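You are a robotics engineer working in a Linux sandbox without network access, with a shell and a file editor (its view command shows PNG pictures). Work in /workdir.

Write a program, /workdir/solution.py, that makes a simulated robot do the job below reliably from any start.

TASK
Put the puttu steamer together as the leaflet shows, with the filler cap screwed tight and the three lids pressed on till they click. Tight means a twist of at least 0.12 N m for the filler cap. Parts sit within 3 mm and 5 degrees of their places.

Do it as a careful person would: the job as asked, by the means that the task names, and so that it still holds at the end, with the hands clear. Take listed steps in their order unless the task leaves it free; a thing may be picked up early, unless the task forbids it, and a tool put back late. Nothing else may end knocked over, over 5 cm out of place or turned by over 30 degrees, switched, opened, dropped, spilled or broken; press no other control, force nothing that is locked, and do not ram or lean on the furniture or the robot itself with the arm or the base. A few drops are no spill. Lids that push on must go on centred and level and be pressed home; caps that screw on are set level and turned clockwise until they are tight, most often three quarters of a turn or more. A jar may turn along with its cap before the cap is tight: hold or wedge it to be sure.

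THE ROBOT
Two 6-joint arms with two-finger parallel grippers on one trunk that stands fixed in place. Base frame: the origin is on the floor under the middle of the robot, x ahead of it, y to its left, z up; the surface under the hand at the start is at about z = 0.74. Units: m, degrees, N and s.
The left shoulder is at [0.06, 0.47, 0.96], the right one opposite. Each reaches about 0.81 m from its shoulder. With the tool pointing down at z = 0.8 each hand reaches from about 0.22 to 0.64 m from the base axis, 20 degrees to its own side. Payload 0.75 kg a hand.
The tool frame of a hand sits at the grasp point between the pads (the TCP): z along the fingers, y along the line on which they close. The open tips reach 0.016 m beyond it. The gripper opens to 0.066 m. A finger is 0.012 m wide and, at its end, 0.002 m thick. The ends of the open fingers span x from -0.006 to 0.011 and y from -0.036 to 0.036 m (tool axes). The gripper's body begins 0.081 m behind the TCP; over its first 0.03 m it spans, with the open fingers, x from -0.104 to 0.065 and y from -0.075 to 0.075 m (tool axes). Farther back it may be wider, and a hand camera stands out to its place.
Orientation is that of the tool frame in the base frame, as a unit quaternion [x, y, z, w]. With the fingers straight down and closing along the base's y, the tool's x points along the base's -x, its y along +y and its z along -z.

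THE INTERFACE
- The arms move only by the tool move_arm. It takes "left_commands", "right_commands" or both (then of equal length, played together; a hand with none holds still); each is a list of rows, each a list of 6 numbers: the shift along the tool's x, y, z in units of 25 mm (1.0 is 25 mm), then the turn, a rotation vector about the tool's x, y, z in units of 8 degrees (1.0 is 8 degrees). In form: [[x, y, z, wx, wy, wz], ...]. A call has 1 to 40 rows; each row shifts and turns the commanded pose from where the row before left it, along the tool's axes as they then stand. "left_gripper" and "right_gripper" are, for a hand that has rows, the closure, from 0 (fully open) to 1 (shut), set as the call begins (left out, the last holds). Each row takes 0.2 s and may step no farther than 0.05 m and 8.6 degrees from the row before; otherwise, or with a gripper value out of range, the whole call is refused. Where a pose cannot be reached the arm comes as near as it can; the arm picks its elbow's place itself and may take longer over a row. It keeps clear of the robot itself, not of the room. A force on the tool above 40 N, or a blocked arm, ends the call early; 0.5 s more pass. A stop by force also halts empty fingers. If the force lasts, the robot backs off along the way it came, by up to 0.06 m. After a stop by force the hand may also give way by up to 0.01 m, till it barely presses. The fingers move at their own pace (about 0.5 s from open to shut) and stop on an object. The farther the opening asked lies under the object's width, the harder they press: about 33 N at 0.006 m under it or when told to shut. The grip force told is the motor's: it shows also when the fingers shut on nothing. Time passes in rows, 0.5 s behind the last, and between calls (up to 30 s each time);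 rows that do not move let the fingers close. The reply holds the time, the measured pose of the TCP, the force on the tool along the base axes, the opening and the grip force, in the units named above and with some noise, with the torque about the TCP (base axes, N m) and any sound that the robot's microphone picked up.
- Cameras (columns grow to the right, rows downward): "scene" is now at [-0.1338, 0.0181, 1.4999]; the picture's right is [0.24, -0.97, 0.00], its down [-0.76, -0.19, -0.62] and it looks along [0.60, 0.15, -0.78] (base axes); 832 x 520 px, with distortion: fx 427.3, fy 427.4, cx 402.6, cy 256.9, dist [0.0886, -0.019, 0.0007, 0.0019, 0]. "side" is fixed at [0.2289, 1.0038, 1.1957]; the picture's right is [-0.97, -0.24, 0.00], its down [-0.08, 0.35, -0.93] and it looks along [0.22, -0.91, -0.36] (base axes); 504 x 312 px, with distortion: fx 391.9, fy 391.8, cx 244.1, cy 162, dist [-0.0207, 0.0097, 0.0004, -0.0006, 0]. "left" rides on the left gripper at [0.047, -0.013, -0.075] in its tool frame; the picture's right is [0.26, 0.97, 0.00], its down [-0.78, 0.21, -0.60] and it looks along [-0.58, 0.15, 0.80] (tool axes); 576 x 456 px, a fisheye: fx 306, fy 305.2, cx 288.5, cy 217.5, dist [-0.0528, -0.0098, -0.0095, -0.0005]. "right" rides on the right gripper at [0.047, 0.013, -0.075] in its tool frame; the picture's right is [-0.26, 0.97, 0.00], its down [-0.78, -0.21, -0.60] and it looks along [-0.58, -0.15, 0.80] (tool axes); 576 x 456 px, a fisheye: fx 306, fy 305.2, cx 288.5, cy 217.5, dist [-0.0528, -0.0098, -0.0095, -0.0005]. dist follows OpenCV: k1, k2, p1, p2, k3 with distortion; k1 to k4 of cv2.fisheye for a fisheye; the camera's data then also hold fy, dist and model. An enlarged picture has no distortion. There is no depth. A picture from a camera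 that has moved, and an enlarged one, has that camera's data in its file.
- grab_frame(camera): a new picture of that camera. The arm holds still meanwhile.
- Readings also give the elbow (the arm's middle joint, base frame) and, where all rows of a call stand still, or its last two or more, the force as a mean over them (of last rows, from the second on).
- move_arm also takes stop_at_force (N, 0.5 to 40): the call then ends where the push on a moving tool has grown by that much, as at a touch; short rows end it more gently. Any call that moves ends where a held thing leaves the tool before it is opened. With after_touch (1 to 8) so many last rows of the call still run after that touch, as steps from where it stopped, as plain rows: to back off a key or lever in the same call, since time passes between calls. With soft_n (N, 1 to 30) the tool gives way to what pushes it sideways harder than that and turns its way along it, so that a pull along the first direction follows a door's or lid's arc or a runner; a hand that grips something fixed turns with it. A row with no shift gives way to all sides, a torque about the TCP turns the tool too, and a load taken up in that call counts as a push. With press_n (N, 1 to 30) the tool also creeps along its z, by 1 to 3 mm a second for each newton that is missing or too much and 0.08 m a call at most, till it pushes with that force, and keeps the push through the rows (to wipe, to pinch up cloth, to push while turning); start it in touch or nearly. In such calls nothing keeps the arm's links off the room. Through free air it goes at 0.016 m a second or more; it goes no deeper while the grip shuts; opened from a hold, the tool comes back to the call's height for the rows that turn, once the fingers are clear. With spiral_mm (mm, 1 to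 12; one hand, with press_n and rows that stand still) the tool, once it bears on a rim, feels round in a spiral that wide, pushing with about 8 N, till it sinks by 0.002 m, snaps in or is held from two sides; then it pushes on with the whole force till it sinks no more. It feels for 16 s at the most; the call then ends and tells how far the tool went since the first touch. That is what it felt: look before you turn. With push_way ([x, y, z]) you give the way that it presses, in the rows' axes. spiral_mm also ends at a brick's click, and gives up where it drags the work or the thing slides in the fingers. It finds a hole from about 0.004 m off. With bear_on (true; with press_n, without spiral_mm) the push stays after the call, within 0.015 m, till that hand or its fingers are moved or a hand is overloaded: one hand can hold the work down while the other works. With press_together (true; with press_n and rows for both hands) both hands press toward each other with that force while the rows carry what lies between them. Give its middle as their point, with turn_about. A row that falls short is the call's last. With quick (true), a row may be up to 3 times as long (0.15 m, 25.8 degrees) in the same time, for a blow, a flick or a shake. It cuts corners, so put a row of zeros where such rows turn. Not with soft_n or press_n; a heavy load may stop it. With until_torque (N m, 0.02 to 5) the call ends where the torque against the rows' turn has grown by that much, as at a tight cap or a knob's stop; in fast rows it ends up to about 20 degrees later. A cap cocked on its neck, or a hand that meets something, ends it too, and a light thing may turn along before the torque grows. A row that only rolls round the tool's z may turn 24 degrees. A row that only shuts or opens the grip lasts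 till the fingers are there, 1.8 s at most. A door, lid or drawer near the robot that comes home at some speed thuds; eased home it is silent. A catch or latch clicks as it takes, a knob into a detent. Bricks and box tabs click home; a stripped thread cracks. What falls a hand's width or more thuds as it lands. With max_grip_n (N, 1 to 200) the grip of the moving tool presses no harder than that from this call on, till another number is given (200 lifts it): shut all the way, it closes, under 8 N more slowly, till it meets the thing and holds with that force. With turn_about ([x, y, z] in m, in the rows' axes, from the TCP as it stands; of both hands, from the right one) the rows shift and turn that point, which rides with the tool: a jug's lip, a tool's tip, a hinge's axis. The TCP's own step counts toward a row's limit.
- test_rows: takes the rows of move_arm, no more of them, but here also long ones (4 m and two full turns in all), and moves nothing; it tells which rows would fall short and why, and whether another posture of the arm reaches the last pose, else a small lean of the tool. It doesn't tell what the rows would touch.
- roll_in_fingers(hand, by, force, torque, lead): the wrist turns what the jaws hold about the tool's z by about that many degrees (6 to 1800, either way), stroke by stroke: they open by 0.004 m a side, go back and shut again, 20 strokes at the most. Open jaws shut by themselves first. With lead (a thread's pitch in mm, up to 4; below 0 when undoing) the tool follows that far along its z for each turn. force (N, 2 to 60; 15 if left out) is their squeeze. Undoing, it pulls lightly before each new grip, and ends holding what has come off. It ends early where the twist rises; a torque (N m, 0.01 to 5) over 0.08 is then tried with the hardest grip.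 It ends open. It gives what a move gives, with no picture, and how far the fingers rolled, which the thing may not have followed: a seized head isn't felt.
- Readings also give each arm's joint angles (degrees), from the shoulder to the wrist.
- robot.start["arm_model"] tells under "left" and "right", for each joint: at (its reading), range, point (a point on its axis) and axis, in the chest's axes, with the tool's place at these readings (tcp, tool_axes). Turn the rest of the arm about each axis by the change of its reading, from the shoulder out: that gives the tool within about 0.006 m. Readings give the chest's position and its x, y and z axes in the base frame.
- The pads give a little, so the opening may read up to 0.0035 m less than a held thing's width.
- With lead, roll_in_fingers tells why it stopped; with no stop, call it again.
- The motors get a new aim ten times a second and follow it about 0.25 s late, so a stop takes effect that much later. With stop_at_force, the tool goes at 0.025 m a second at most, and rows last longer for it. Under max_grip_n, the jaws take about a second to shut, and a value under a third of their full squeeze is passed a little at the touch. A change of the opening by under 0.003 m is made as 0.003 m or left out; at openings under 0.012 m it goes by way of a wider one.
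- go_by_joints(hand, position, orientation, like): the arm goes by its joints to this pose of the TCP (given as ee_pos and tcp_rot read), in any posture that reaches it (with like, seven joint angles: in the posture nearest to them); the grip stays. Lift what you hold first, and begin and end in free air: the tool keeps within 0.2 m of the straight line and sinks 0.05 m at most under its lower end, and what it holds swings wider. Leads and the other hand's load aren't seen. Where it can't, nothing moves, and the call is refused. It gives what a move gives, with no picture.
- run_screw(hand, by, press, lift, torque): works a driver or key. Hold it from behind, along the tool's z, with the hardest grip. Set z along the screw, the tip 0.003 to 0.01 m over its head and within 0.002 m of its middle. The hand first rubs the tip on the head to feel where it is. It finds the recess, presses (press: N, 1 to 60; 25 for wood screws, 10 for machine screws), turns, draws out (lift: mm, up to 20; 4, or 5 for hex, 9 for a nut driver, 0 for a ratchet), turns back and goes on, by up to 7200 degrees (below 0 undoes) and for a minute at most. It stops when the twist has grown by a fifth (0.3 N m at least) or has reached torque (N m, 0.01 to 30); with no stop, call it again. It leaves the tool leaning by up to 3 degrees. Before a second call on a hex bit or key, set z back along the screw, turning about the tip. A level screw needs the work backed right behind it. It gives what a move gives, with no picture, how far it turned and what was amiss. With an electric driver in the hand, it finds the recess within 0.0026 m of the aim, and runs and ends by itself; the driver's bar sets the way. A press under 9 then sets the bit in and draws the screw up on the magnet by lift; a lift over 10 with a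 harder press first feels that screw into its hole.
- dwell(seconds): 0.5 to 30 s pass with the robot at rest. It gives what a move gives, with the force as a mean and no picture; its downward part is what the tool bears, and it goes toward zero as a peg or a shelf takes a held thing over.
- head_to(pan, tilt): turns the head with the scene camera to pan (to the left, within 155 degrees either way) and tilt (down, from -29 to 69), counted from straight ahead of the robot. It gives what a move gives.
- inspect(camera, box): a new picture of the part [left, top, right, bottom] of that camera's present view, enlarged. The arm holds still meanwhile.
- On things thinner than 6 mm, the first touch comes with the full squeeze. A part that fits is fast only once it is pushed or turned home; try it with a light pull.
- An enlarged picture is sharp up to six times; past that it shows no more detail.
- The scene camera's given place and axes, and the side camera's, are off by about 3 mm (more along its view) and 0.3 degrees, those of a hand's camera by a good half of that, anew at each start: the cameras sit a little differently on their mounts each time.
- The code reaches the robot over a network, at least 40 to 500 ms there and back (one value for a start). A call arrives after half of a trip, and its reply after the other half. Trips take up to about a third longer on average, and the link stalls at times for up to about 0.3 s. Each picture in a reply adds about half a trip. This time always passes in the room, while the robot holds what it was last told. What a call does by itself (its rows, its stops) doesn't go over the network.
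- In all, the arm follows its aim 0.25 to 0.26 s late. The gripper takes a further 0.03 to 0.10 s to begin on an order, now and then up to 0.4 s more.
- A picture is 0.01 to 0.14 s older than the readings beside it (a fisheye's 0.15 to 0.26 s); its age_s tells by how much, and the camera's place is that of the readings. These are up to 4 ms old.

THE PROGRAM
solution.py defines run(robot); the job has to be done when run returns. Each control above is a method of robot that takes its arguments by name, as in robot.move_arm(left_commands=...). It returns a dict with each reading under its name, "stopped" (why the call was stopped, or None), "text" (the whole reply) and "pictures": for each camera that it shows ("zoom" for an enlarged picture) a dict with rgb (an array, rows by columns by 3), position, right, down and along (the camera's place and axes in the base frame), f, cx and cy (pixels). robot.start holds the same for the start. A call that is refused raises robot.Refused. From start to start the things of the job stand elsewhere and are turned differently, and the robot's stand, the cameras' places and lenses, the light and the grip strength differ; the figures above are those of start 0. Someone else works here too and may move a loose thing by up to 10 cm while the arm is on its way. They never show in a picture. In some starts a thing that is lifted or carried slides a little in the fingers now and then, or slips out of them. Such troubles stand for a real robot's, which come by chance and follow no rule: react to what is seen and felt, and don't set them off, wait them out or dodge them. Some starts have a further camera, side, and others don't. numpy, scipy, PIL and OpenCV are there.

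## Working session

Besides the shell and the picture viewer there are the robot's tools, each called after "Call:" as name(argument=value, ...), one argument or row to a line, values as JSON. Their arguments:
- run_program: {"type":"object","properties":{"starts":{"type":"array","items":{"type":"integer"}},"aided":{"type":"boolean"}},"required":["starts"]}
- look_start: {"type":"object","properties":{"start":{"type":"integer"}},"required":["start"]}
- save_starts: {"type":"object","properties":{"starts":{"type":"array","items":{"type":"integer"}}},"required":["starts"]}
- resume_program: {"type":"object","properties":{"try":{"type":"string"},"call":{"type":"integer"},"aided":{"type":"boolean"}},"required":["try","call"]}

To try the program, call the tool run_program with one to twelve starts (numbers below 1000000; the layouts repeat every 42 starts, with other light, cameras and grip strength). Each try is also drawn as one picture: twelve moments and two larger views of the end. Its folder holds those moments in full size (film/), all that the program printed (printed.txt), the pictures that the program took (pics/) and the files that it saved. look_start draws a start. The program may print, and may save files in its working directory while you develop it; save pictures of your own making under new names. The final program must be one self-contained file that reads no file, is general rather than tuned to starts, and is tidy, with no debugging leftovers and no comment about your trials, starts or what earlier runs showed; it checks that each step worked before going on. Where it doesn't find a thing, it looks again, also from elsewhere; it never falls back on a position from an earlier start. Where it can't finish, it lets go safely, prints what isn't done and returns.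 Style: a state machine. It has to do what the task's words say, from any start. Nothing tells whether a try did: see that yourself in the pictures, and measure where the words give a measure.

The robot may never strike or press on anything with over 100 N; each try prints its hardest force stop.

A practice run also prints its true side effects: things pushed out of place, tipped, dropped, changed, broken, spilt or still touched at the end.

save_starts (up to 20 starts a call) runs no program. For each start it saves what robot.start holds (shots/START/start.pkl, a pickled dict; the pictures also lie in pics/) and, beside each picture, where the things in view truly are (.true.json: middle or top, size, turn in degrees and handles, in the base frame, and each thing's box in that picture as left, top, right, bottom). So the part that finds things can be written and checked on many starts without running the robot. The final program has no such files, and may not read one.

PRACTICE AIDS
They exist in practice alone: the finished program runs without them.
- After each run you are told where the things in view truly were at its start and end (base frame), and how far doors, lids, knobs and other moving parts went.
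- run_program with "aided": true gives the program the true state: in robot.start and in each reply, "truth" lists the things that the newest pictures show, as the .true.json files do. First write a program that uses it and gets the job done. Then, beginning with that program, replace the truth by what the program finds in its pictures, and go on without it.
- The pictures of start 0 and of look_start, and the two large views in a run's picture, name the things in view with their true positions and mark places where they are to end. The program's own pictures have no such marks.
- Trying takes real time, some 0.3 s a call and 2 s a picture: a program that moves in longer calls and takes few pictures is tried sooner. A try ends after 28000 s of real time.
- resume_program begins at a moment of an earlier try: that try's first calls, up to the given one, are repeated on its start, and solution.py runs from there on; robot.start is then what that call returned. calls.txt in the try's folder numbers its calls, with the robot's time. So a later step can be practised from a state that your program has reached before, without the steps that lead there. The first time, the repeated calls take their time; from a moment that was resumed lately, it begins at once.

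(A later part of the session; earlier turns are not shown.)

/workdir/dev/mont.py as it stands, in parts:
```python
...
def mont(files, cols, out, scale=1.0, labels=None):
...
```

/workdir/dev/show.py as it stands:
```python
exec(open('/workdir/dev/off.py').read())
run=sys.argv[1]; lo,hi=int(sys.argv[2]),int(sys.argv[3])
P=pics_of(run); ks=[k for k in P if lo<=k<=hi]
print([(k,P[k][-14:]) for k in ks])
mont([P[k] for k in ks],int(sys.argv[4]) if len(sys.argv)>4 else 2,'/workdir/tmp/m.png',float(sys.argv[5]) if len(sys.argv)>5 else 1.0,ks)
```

```bash
cd /workdir; n=$(grep -n "state release \[\]" runs/042_start128/log.txt | head -1 | cut -d: -f1); sed -n "$n,+26p" runs/042_start128/log.txt | grep -v "pose lid" | cut -c1-250; grep "state \(search\|resume\|review\|make_room\|finish\)" runs/042_start128/log.txt | cut -c1-90 | tail -42; python3 dev/show.py 042_start128 589 612 2 0.8
```

```text
 600 1217.5 state release [] left cpu 195 wall 2473
 603 1221.8 followed 0.07 True [-35.58  18.25  72.85   5.83  70.05 149.04] [ 0.03  0.37 -0.38 -0.16  0.01  0.15] [ 0.   -0.61 -6.4  -0.44  6.91  1.21] [ 0.   -0.05 -1.13 -0.06  1.17  0.2 ] [ 0.03 -1.24 -1.17 -0.21  0.1   0.25] [-0.    0.04 -0.3   0.0
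 604 1223.0 state check [] left cpu 196 wall 2485
 606 1223.0 look True 0 0.88/810 tube 0.00/0 | 0.87/1734 tube 0.93/159 u 2.0 low:pot 0.48/184
 606 1223.0 look True 0 0.88/964 lid 0.85/163 tube 0.00/0 | 0.87/1979 lid 0.85/246 tube 0.93/160 u 2.2 low:pot 0.48/181
 606 1223.0 CHECK lid [ 0.4  -0.26 -1.09] 0.2503
 606 1223.0 state choose [] left cpu 199 wall 2491
 606 1223.0 state finish [] left cpu 199 wall 2491
 608 1231.2 followed 0.28 True [26.89 -6.35 95.15 -3.27 88.7  62.97] [-0.02  0.18  0.31 -0.1  -0.3  -0.1 ] [ 62.55 -24.22  21.91  -9.28  18.65 -85.78] [ 3.41 -1.32  1.2  -0.51  1.02 -4.68] [ 0.12 -0.76  0.18 -0.27 -0.12 -0.24] [-0.    0.04 -0.39  0.0
 609 1231.2 look False 0 0.65/1950 tube 0.40/26 tube 0.67/108 tube 0.45/224 u 3.3 low:pot 0.48/52,tube 0.45/224,tube 0.40/26,lid 0.39/217
 609 1231.2 look False 1 0.85/1964 tube 0.80/26 tube 0.93/108 tube 0.50/226 u 1.5 low:pot 0.56/52,tube 0.50/226
 609 1231.2 look False 3 0.85/1968 tube 0.80/28 tube 0.93/108 tube 0.50/225 u 1.5 low:pot 0.56/52,tube 0.50/225
 609 1231.2 TROUBLE the steamer doesn't look right
 609 1231.2 state review [] left cpu 204 wall 2505
 610 1231.2 look True 0 0.76/1700 plate 0.98/95 u 3.2 low:pot 0.39/109,lid 0.36/114
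 617 1231.2 look False 0 0.80/2107 tube 0.46/253 u 5.6 low:pot 0.29/94,tube 0.46/253
 617 1231.2 look False 1 0.82/2112 tube 0.49/253 u 1.6 low:pot 0.36/92,tube 0.49/253
 617 1231.2 look False 3 0.83/2112 tube 0.49/253 u 1.6 low:pot 0.46/93,tube 0.49/253
 617 1231.2 lost tube [0.45 0.22 0.85] 0.662 480
 618 1231.2 fallen 0.4903 [510.93 139.6  859.69] [ 0.34 -0.    0.94] 0.0 0
 618 1231.2 fallen 0.4798 [504.11 136.64 868.88] [0.17 0.31 0.94] 0.0 6
 618 1231.2 fallen 0.4733 [504.11 136.64 868.88] [0.17 0.31 0.94] 0.0 6
 618 1231.2 fallen 0.4655 [456.69 131.81 864.5 ] [-0.67  0.16  0.72] 0.3839 119
 618 1231.2 fallen 0.4638 [554.41 203.69 881.76] [-0.56  0.32  0.77] 0.0 0
 618 1231.2 fallen 0.4613 [480.09 229.5  867.07] [0.25 0.13 0.96] 0.7155 208
 618 1231.2 fallen 0.4571 [557.28 200.3  881.76] [-0.32 -0.56  0.77] 0.0 0
 994 2344.8 state review [('tube', 2)] left cpu 946 wall 4589
1015 2350.9 state resume [('tube', 2)] left cpu 985 wall 4702
1015 2350.9 state make_room [('tube', 2)] left cpu 990 wall 4707
1015 2350.9 state review [('tube', 2)] left cpu 991 wall 4708
1032 2350.9 state search [('tube', 2)] left cpu 1027 wall 4811
1130 2705.3 state resume [('tube', 2)] left cpu 1196 wall 5327
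1130 2705.3 state review [('tube', 2)] left cpu 1196 wall 5327
1151 2714.6 state search [('tube', 2)] left cpu 1236 wall 5444
1249 3017.2 state resume [('tube', 2)] left cpu 1396 wall 5921
1249 3017.2 state review [('tube', 2)] left cpu 1396 wall 5921
1270 3026.0 state search [('tube', 2)] left cpu 1432 wall 6021
1368 3326.7 state resume [('tube', 2)] left cpu 1594 wall 6467
1368 3326.7 state review [('tube', 2)] left cpu 1594 wall 6467
1389 3335.8 state resume [('tube', 2)] left cpu 1631 wall 6560
1389 3335.8 state make_room [('tube', 2)] left cpu 1637 wall 6565
1389 3335.8 state review [('tube', 2)] left cpu 1637 wall 6566
1406 3335.8 state resume [('tube', 2)] left cpu 1673 wall 6654
1406 3335.8 state make_room [('tube', 2)] left cpu 1678 wall 6659
1406 3335.8 state review [('tube', 2)] left cpu 1679 wall 6660
1423 3335.8 state resume [('tube', 2)] left cpu 1715 wall 6742
1423 3335.8 state make_room [('tube', 2)] left cpu 1721 wall 6748
1423 3335.8 state review [('tube', 2)] left cpu 1721 wall 6748
1440 3335.8 state resume [('tube', 2)] left cpu 1757 wall 6831
1440 3335.8 state make_room [('tube', 2)] left cpu 1762 wall 6836
1440 3335.8 state review [('tube', 2)] left cpu 1763 wall 6837
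1457 3335.8 state resume [('tube', 2)] left cpu 1799 wall 6923
1457 3335.8 state make_room [('tube', 2)] left cpu 1804 wall 6928
1457 3335.8 state review [('tube', 2)] left cpu 1805 wall 6929
1474 3335.8 state resume [('tube', 2)] left cpu 1841 wall 7008
1474 3335.8 state make_room [('tube', 2)] left cpu 1846 wall 7013
1474 3335.8 state review [('tube', 2)] left cpu 1847 wall 7014
1491 3335.8 state resume [('tube', 2)] left cpu 1883 wall 7094
1491 3335.8 state make_room [('tube', 2)] left cpu 1888 wall 7100
1491 3335.8 state review [('tube', 2)] left cpu 1889 wall 7100
1508 3335.8 state resume [('tube', 2)] left cpu 1924 wall 7180
1508 3335.8 state make_room [('tube', 2)] left cpu 1930 wall 7186
1508 3335.8 state review [('tube', 2)] left cpu 1930 wall 7186
1525 3335.8 state resume [('tube', 2)] left cpu 1966 wall 7271
1525 3335.8 state review [('tube', 2)] left cpu 1972 wall 7277
1542 3335.8 state resume [('tube', 2)] left cpu 2008 wall 7358
1542 3335.8 state finish [('tube', 2)] left cpu 2008 wall 7358
1542 3335.8 state review [('tube', 2)] left cpu 2008 wall 7358
[(590, 's/650_left.png'), (591, 's/651_zoom.png'), (605, 's/665_left.png'), (606, 's/666_zoom.png'), (609, 's/669_zoom.png'), (610, 's/670_zoom.png'), (611, 's/672_zoom.png'), (612, 's/673_zoom.png')]
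```

View /workdir/tmp/m.png

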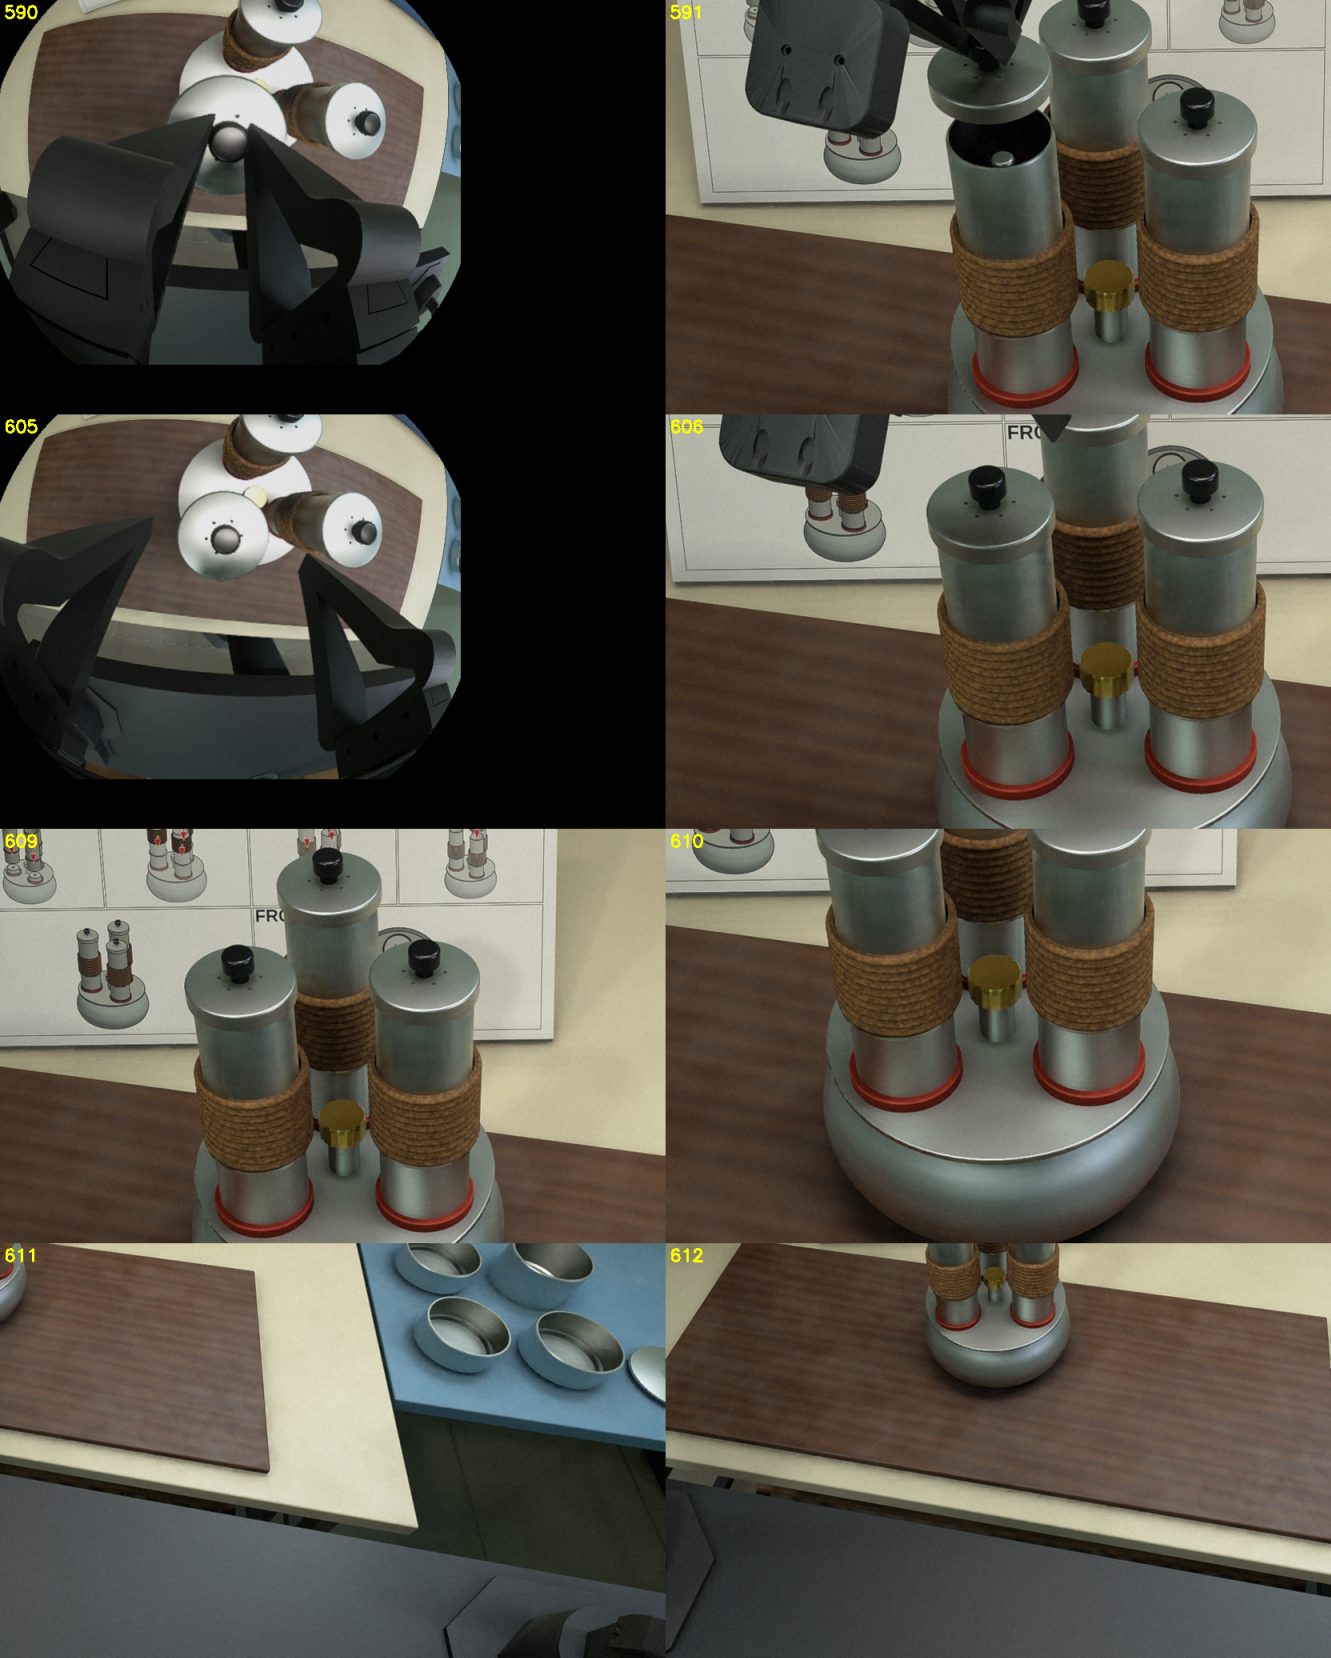

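```bash
cd /workdir; ls runs/042_start128/ov | grep "^060[69]\|^061[07]"; sed -n '/    def near(/,/    def look(/p' src/50_scene.py; sed -n '/    def review(/,$p' src/50_scene.py; python3 - <<'E'
import cv2,numpy as np,sys
sys.path.insert(0,'dev')
from mont import mont
d='runs/042_start128/ov/'
z=lambda im,x0,y0,w,h,s: cv2.resize(im[y0:y0+h,x0:x0+w],None,fx=s,fy=s,interpolation=cv2.INTER_CUBIC)
mont([z(cv2.imread(d+'0606_1a.jpg'),300,0,480,518,1.7),z(cv2.imread(d+'0609_0d.jpg'),200,0,480,518,1.7)],2,'tmp/m2.png')
E
```

```text
0606_0a.jpg
0606_1a.jpg
0609_0a.jpg
0609_0b.jpg
0609_0d.jpg
0610_0a.jpg
0617_0a.jpg
0617_0b.jpg
0617_0d.jpg
    def near(self, part):
        return [other for other in self.parts if other is not part and norm(other.middle - part.middle) < 0.3]

    def overlaps(self, part):
        core, others = (part.skin + part.middle) / 2, [other for other in self.near(part) if other not in part.stack]
        return any(other.distance(part.skin).min() < -0.004 for other in others) \
            or any(norm(other.middle - core).min() < 0.6 * RADIUS[other.kind] * MM for other in others if other.kind != "cap")

    def confirm(self, part, T, view, least):
        """Count a part that may stand at T as found if it does; without a view, a close look is taken."""
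        part.put(self.board, T, spread((3, 3, 5), (0.3, 0.3, 2 * (part.kind == "plate"))))
        if self.overlaps(part):
            return False
        view = view or self.zoom_on([part])
        fit = Fit([view], [part], self.near(part)).search().refine()
        found, evidence = part.T, self.evidence(fit)
        sunk = part.kind == "tube" and part.pos[2] < self.board.pos[2] - 0.006
        fit.undo()
        note("confirm", part.kind, found[:3, 3], (evidence, fit.match()[1]))
        if evidence < least:
            return False
        if not sunk:
            ray = found[:3, 3] - view.camera.pos
            level = found[:3, 3] + ray * (self.board.pos[2] - found[2, 3]) / ray[2]
            self.stand(part, level, yaw=np.arctan2(found[1, 0], found[0, 0]))
        else:
            part.put(self.board, found, spread(4, 0.3))
        Fit([view], [part], self.near(part)).search().refine().accept()
        self.missing.remove(part)
        self.parts.append(part)
        return True

    def tiles(self):
        """Pictures from the head that cover the work area, each with its piece of that."""
        cuts = [np.linspace(low, high, 1 + int(np.ceil((high - low) / most))) for (low, high), most in zip(WORK_AREA, (0.3, 0.4))]
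        areas = [(across, along) for across in zip(cuts[0], cuts[0][1:]) for along in zip(cuts[1], cuts[1][1:])]
        return [(self.zoom(padded(np.array(list(itertools.product(*area, (0.75, 0.87)))), 0.06)), area) for area in areas]

    def find(self, tiles, least=0.8):
        """Search the pictures for the missing parts, standing upright."""
        for kind in COUNT:
            wanted = [part for part in self.missing if part.kind == kind]
            if not wanted:
                continue
            self.stand(wanted[0], (0, 0))
            spots = sorted((spot + (view,) for view, area in tiles for spot in self.spots(view, wanted[0], area)),
                           key=lambda spot: -spot[0])
            places, fits = [], []
            for score, place, view in spots:
                self.stand(wanted[0], place)
                if score > 0.45 and len(places) < len(wanted) + 4 and all(norm(place - other) > 0.012 for other in places) \
                        and not self.overlaps(wanted[0]):
                    places.append(place)
                    fits.append(self.fit_standing(view, wanted[0], place) + (view,))
                    if sum(fit[0] > 0.9 for fit in fits) == len(wanted):
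                        break
            for match, T, view in sorted(fits, key=lambda fit: -fit[0]):
                plain = view.fisheye or match > 0.92 and kind not in ("pot", "plate", "tube")
                if wanted and match > least and self.confirm(wanted[0], T, view if plain else None, least - 0.1):
                    wanted.pop(0)

    def may_lie(self, part, views):
        """Whether the part's pose makes sense: in reach, on its bearer, clear of the others and, if flat, not seen edge on."""
        edge_on = HEIGHT[part.kind] < 30 and all(part.axis @ unit(view.camera.pos - part.pos) < 0.35 for view in views)
        borne = part.parent is self.board or norm((part.middle - part.parent.pos)[:2]) < RADIUS[part.parent.kind] * MM
        in_reach = min(norm(part.middle - arm.shoulder) for arm in self.arms) < 0.75
        return in_reach and borne and not edge_on and not self.overlaps(part)

    def bed(self, part, view):
        """Raise the part along its line of sight till it no longer cuts into the others."""
        T, sight, others = part.T, view.camera.pos - part.middle, self.near(part)
        poses = shifted(T, np.arange(0, 0.03, 0.004)[:, None] * sight / sight[2])
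        cuts = np.min([other.distance(apply(poses, SKIN[part.kind])).min(1) for other in others] + [np.zeros(len(poses))], 0)
        part.put(part.parent, poses[np.argmax(cuts > -0.003)], LYING)

    def find_lying(self, part, bearer, tiles, tilts, further):
        """Search the pictures for a missing part that lies on the bearer with one of these tilts, perhaps against something."""
        floor = bearer.pos[2] if bearer is self.board else bearer.at(PLATE_TOP)[2]
        rolls = part.kind in ("tube", "sleeve")
        spots, tried, fits = [], [], []
        for tilt in tilts:
            for yaw in range(0, 180 if rolls else 360, 6 if tilt > 80 else 15 if tilt > 30 else 30 if tilt else 360):
                rot = spin(2, np.radians(yaw)) @ spin(1, np.radians(tilt))
                lying = pose(UP * (floor - (SKIN[part.kind] @ rot[2]).min()), rot)
                part.put(bearer, lying, LYING)
                spots += [(score, shifted(lying, np.r_[place, 0]), view)
                          for view, area in tiles for score, place in self.spots(view, part, area, 4)]
        for score, T, view in sorted(spots, key=lambda spot: -spot[0])[:500]:
            part.put(bearer, T, LYING)
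            if len(tried) == 14 or sum(norm(part.middle - other) < 0.02 for other in tried) > (not rolls) * 2:
                continue
            middle = part.middle
            self.bed(part, view)
            if self.may_lie(part, [view]):
                tried.append(middle)
                for way_round in [part.T] + [part.T @ pose(UP * HEIGHT[part.kind] * MM, spin(0, np.pi))] * rolls:
                    part.put(bearer, way_round, 16 * LYING)
                    fit = Fit([view, *further], [part], self.near(part)).search(10, 6000).refine()
                    fits.append((fit.merit() * self.may_lie(part, fit.views), part.T, view))
                    note("fallen", score, part.middle / MM, part.axis, self.evidence(fit), fit.match()[1])
                    fit.undo()
        for _, T, view in sorted(fits, key=lambda fit: -fit[0])[:3]:
            part.put(bearer, T, 4 * LYING)
            view = view if further else self.zoom_on([part], 0.03)
            fit = Fit([view, *further], [part], self.near(part)).search(10, 6000).refine()
            note("fallen!", part.middle / MM, part.axis, self.evidence(fit), fit.match()[1])
            if self.evidence(fit) > (0.75 if further else 0.8) and self.may_lie(part, fit.views):
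                fit.accept()
                self.missing.remove(part)
                return self.parts.append(part)
            fit.undo()

    def find_dropped(self, tiles, bearer, further=()):
        """Search for the missing parts in the ways that they may lie on the board or the plate after a fall;
        what is found has to match the further views too."""
        if bearer is self.board:
            for (view, _), other in itertools.product(tiles, self.parts):
                view.cover(other.skin, 2)
        for part in list(self.missing):
            self.find_lying(part, bearer, tiles, (TILTS_ON_BOARD if bearer is self.board else TILTS_ON_PLATE).get(part.kind, ()), further)

    # -- keeping track

    def pile(self, part):
        """The part and those that it bears."""
        return [other for other in self.parts if part in other.stack]

    def lose(self, part):
        for rider in self.pile(part):
            self.parts.remove(rider)
            self.missing.append(rider)
        self.last_seen = part.pos

    def look(self, focus, arm=None, head=True, least=0.55, else_at=()):
    def review(self):
        """With the arms aside: give up the parts that are gone from their places, and search for all that are missing."""
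        for plate in self.all("plate"):
            if isinstance(plate.parent, Part) and (self.look([plate], least=0.7) or self.retrace(plate)):
                self.doubted -= set(plate.stack)
        tiles = self.tiles()
        fit = Fit([view for view, _ in tiles], self.parts).refine()
        fit.undo()
        for part in list(self.parts):
            match, count = fit.match(part)
            loose = part.parent is self.board and len(self.pile(part)) == 1
            exposed = loose or part.kind == "tube"
            if part in self.parts and (exposed and match < 0.7 and count > 30 or part in self.doubted) \
                    and not isinstance(part.stack[-1].parent, Arm) and not self.look([part], least=0.7 if loose else 0.55):
                note("lost", part.kind, part.pos, match, count)
                self.lose(part)
        self.doubted = set()
        self.find(tiles)
        for plate in self.all("plate") if self.missing else ():
            self.find_dropped([(self.zoom_on([plate], 0.03), around(plate.pos))], plate)
        self.find_dropped(tiles, self.board)
```

View /workdir/tmp/m2.png

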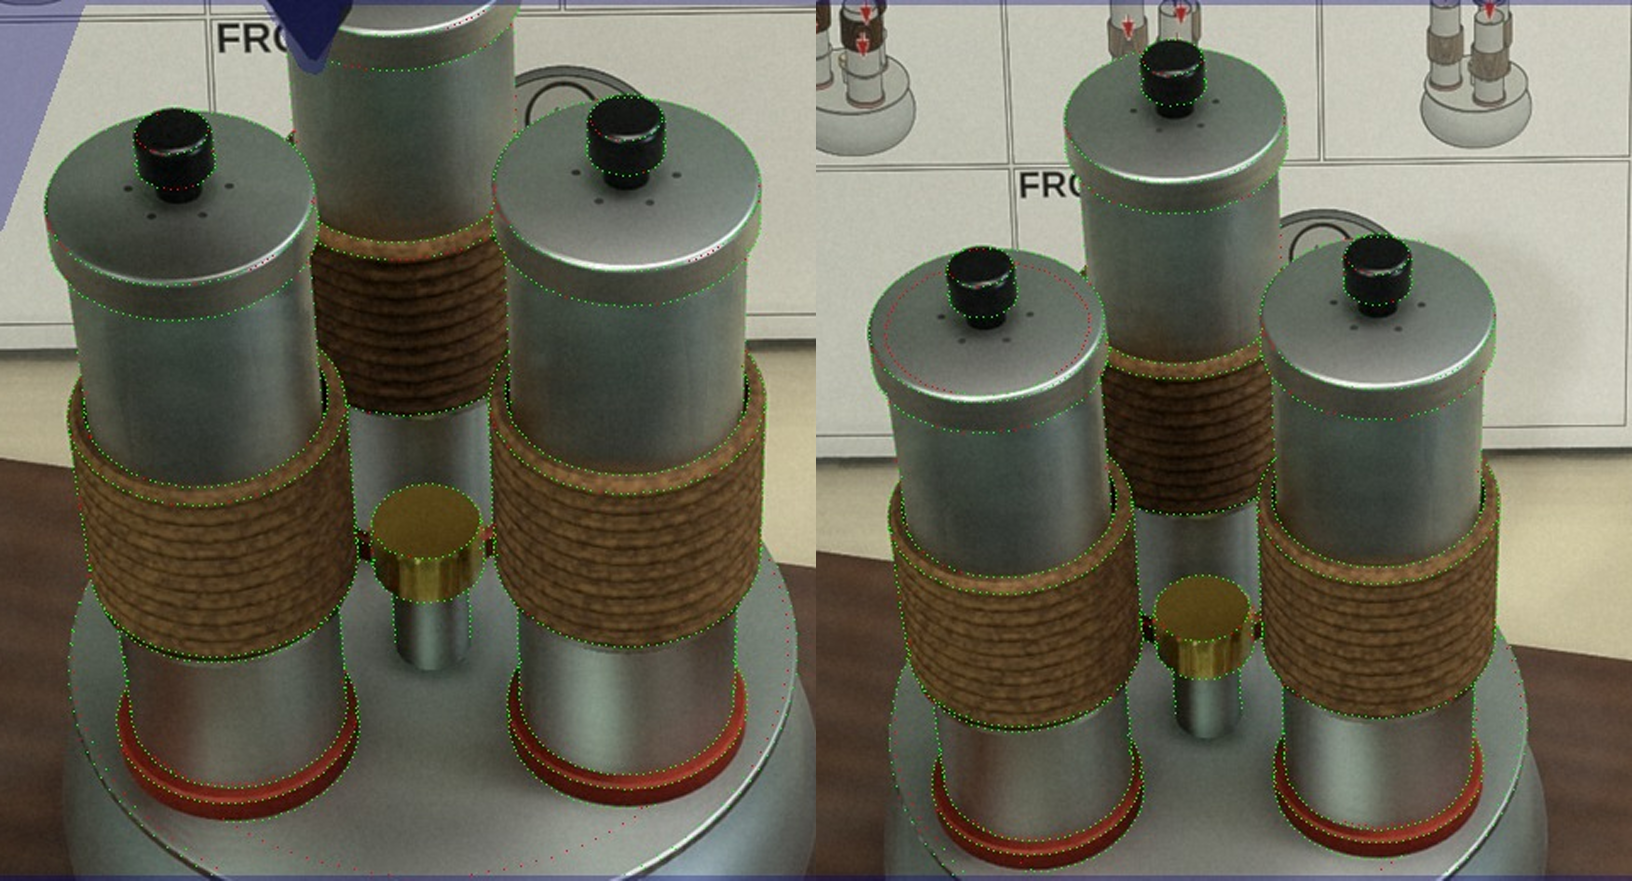

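```bash
cd /workdir; ls; wc -l src/*
```

```text
dev
pics
runs
shots
solution.py
src
src_old
start0
tmp
   174 src/10_math.py
   140 src/20_parts.py
   207 src/30_vision.py
   282 src/40_arm.py
   328 src/50_scene.py
   279 src/60_plan.py
   717 src/70_job.py
  2127 total
```

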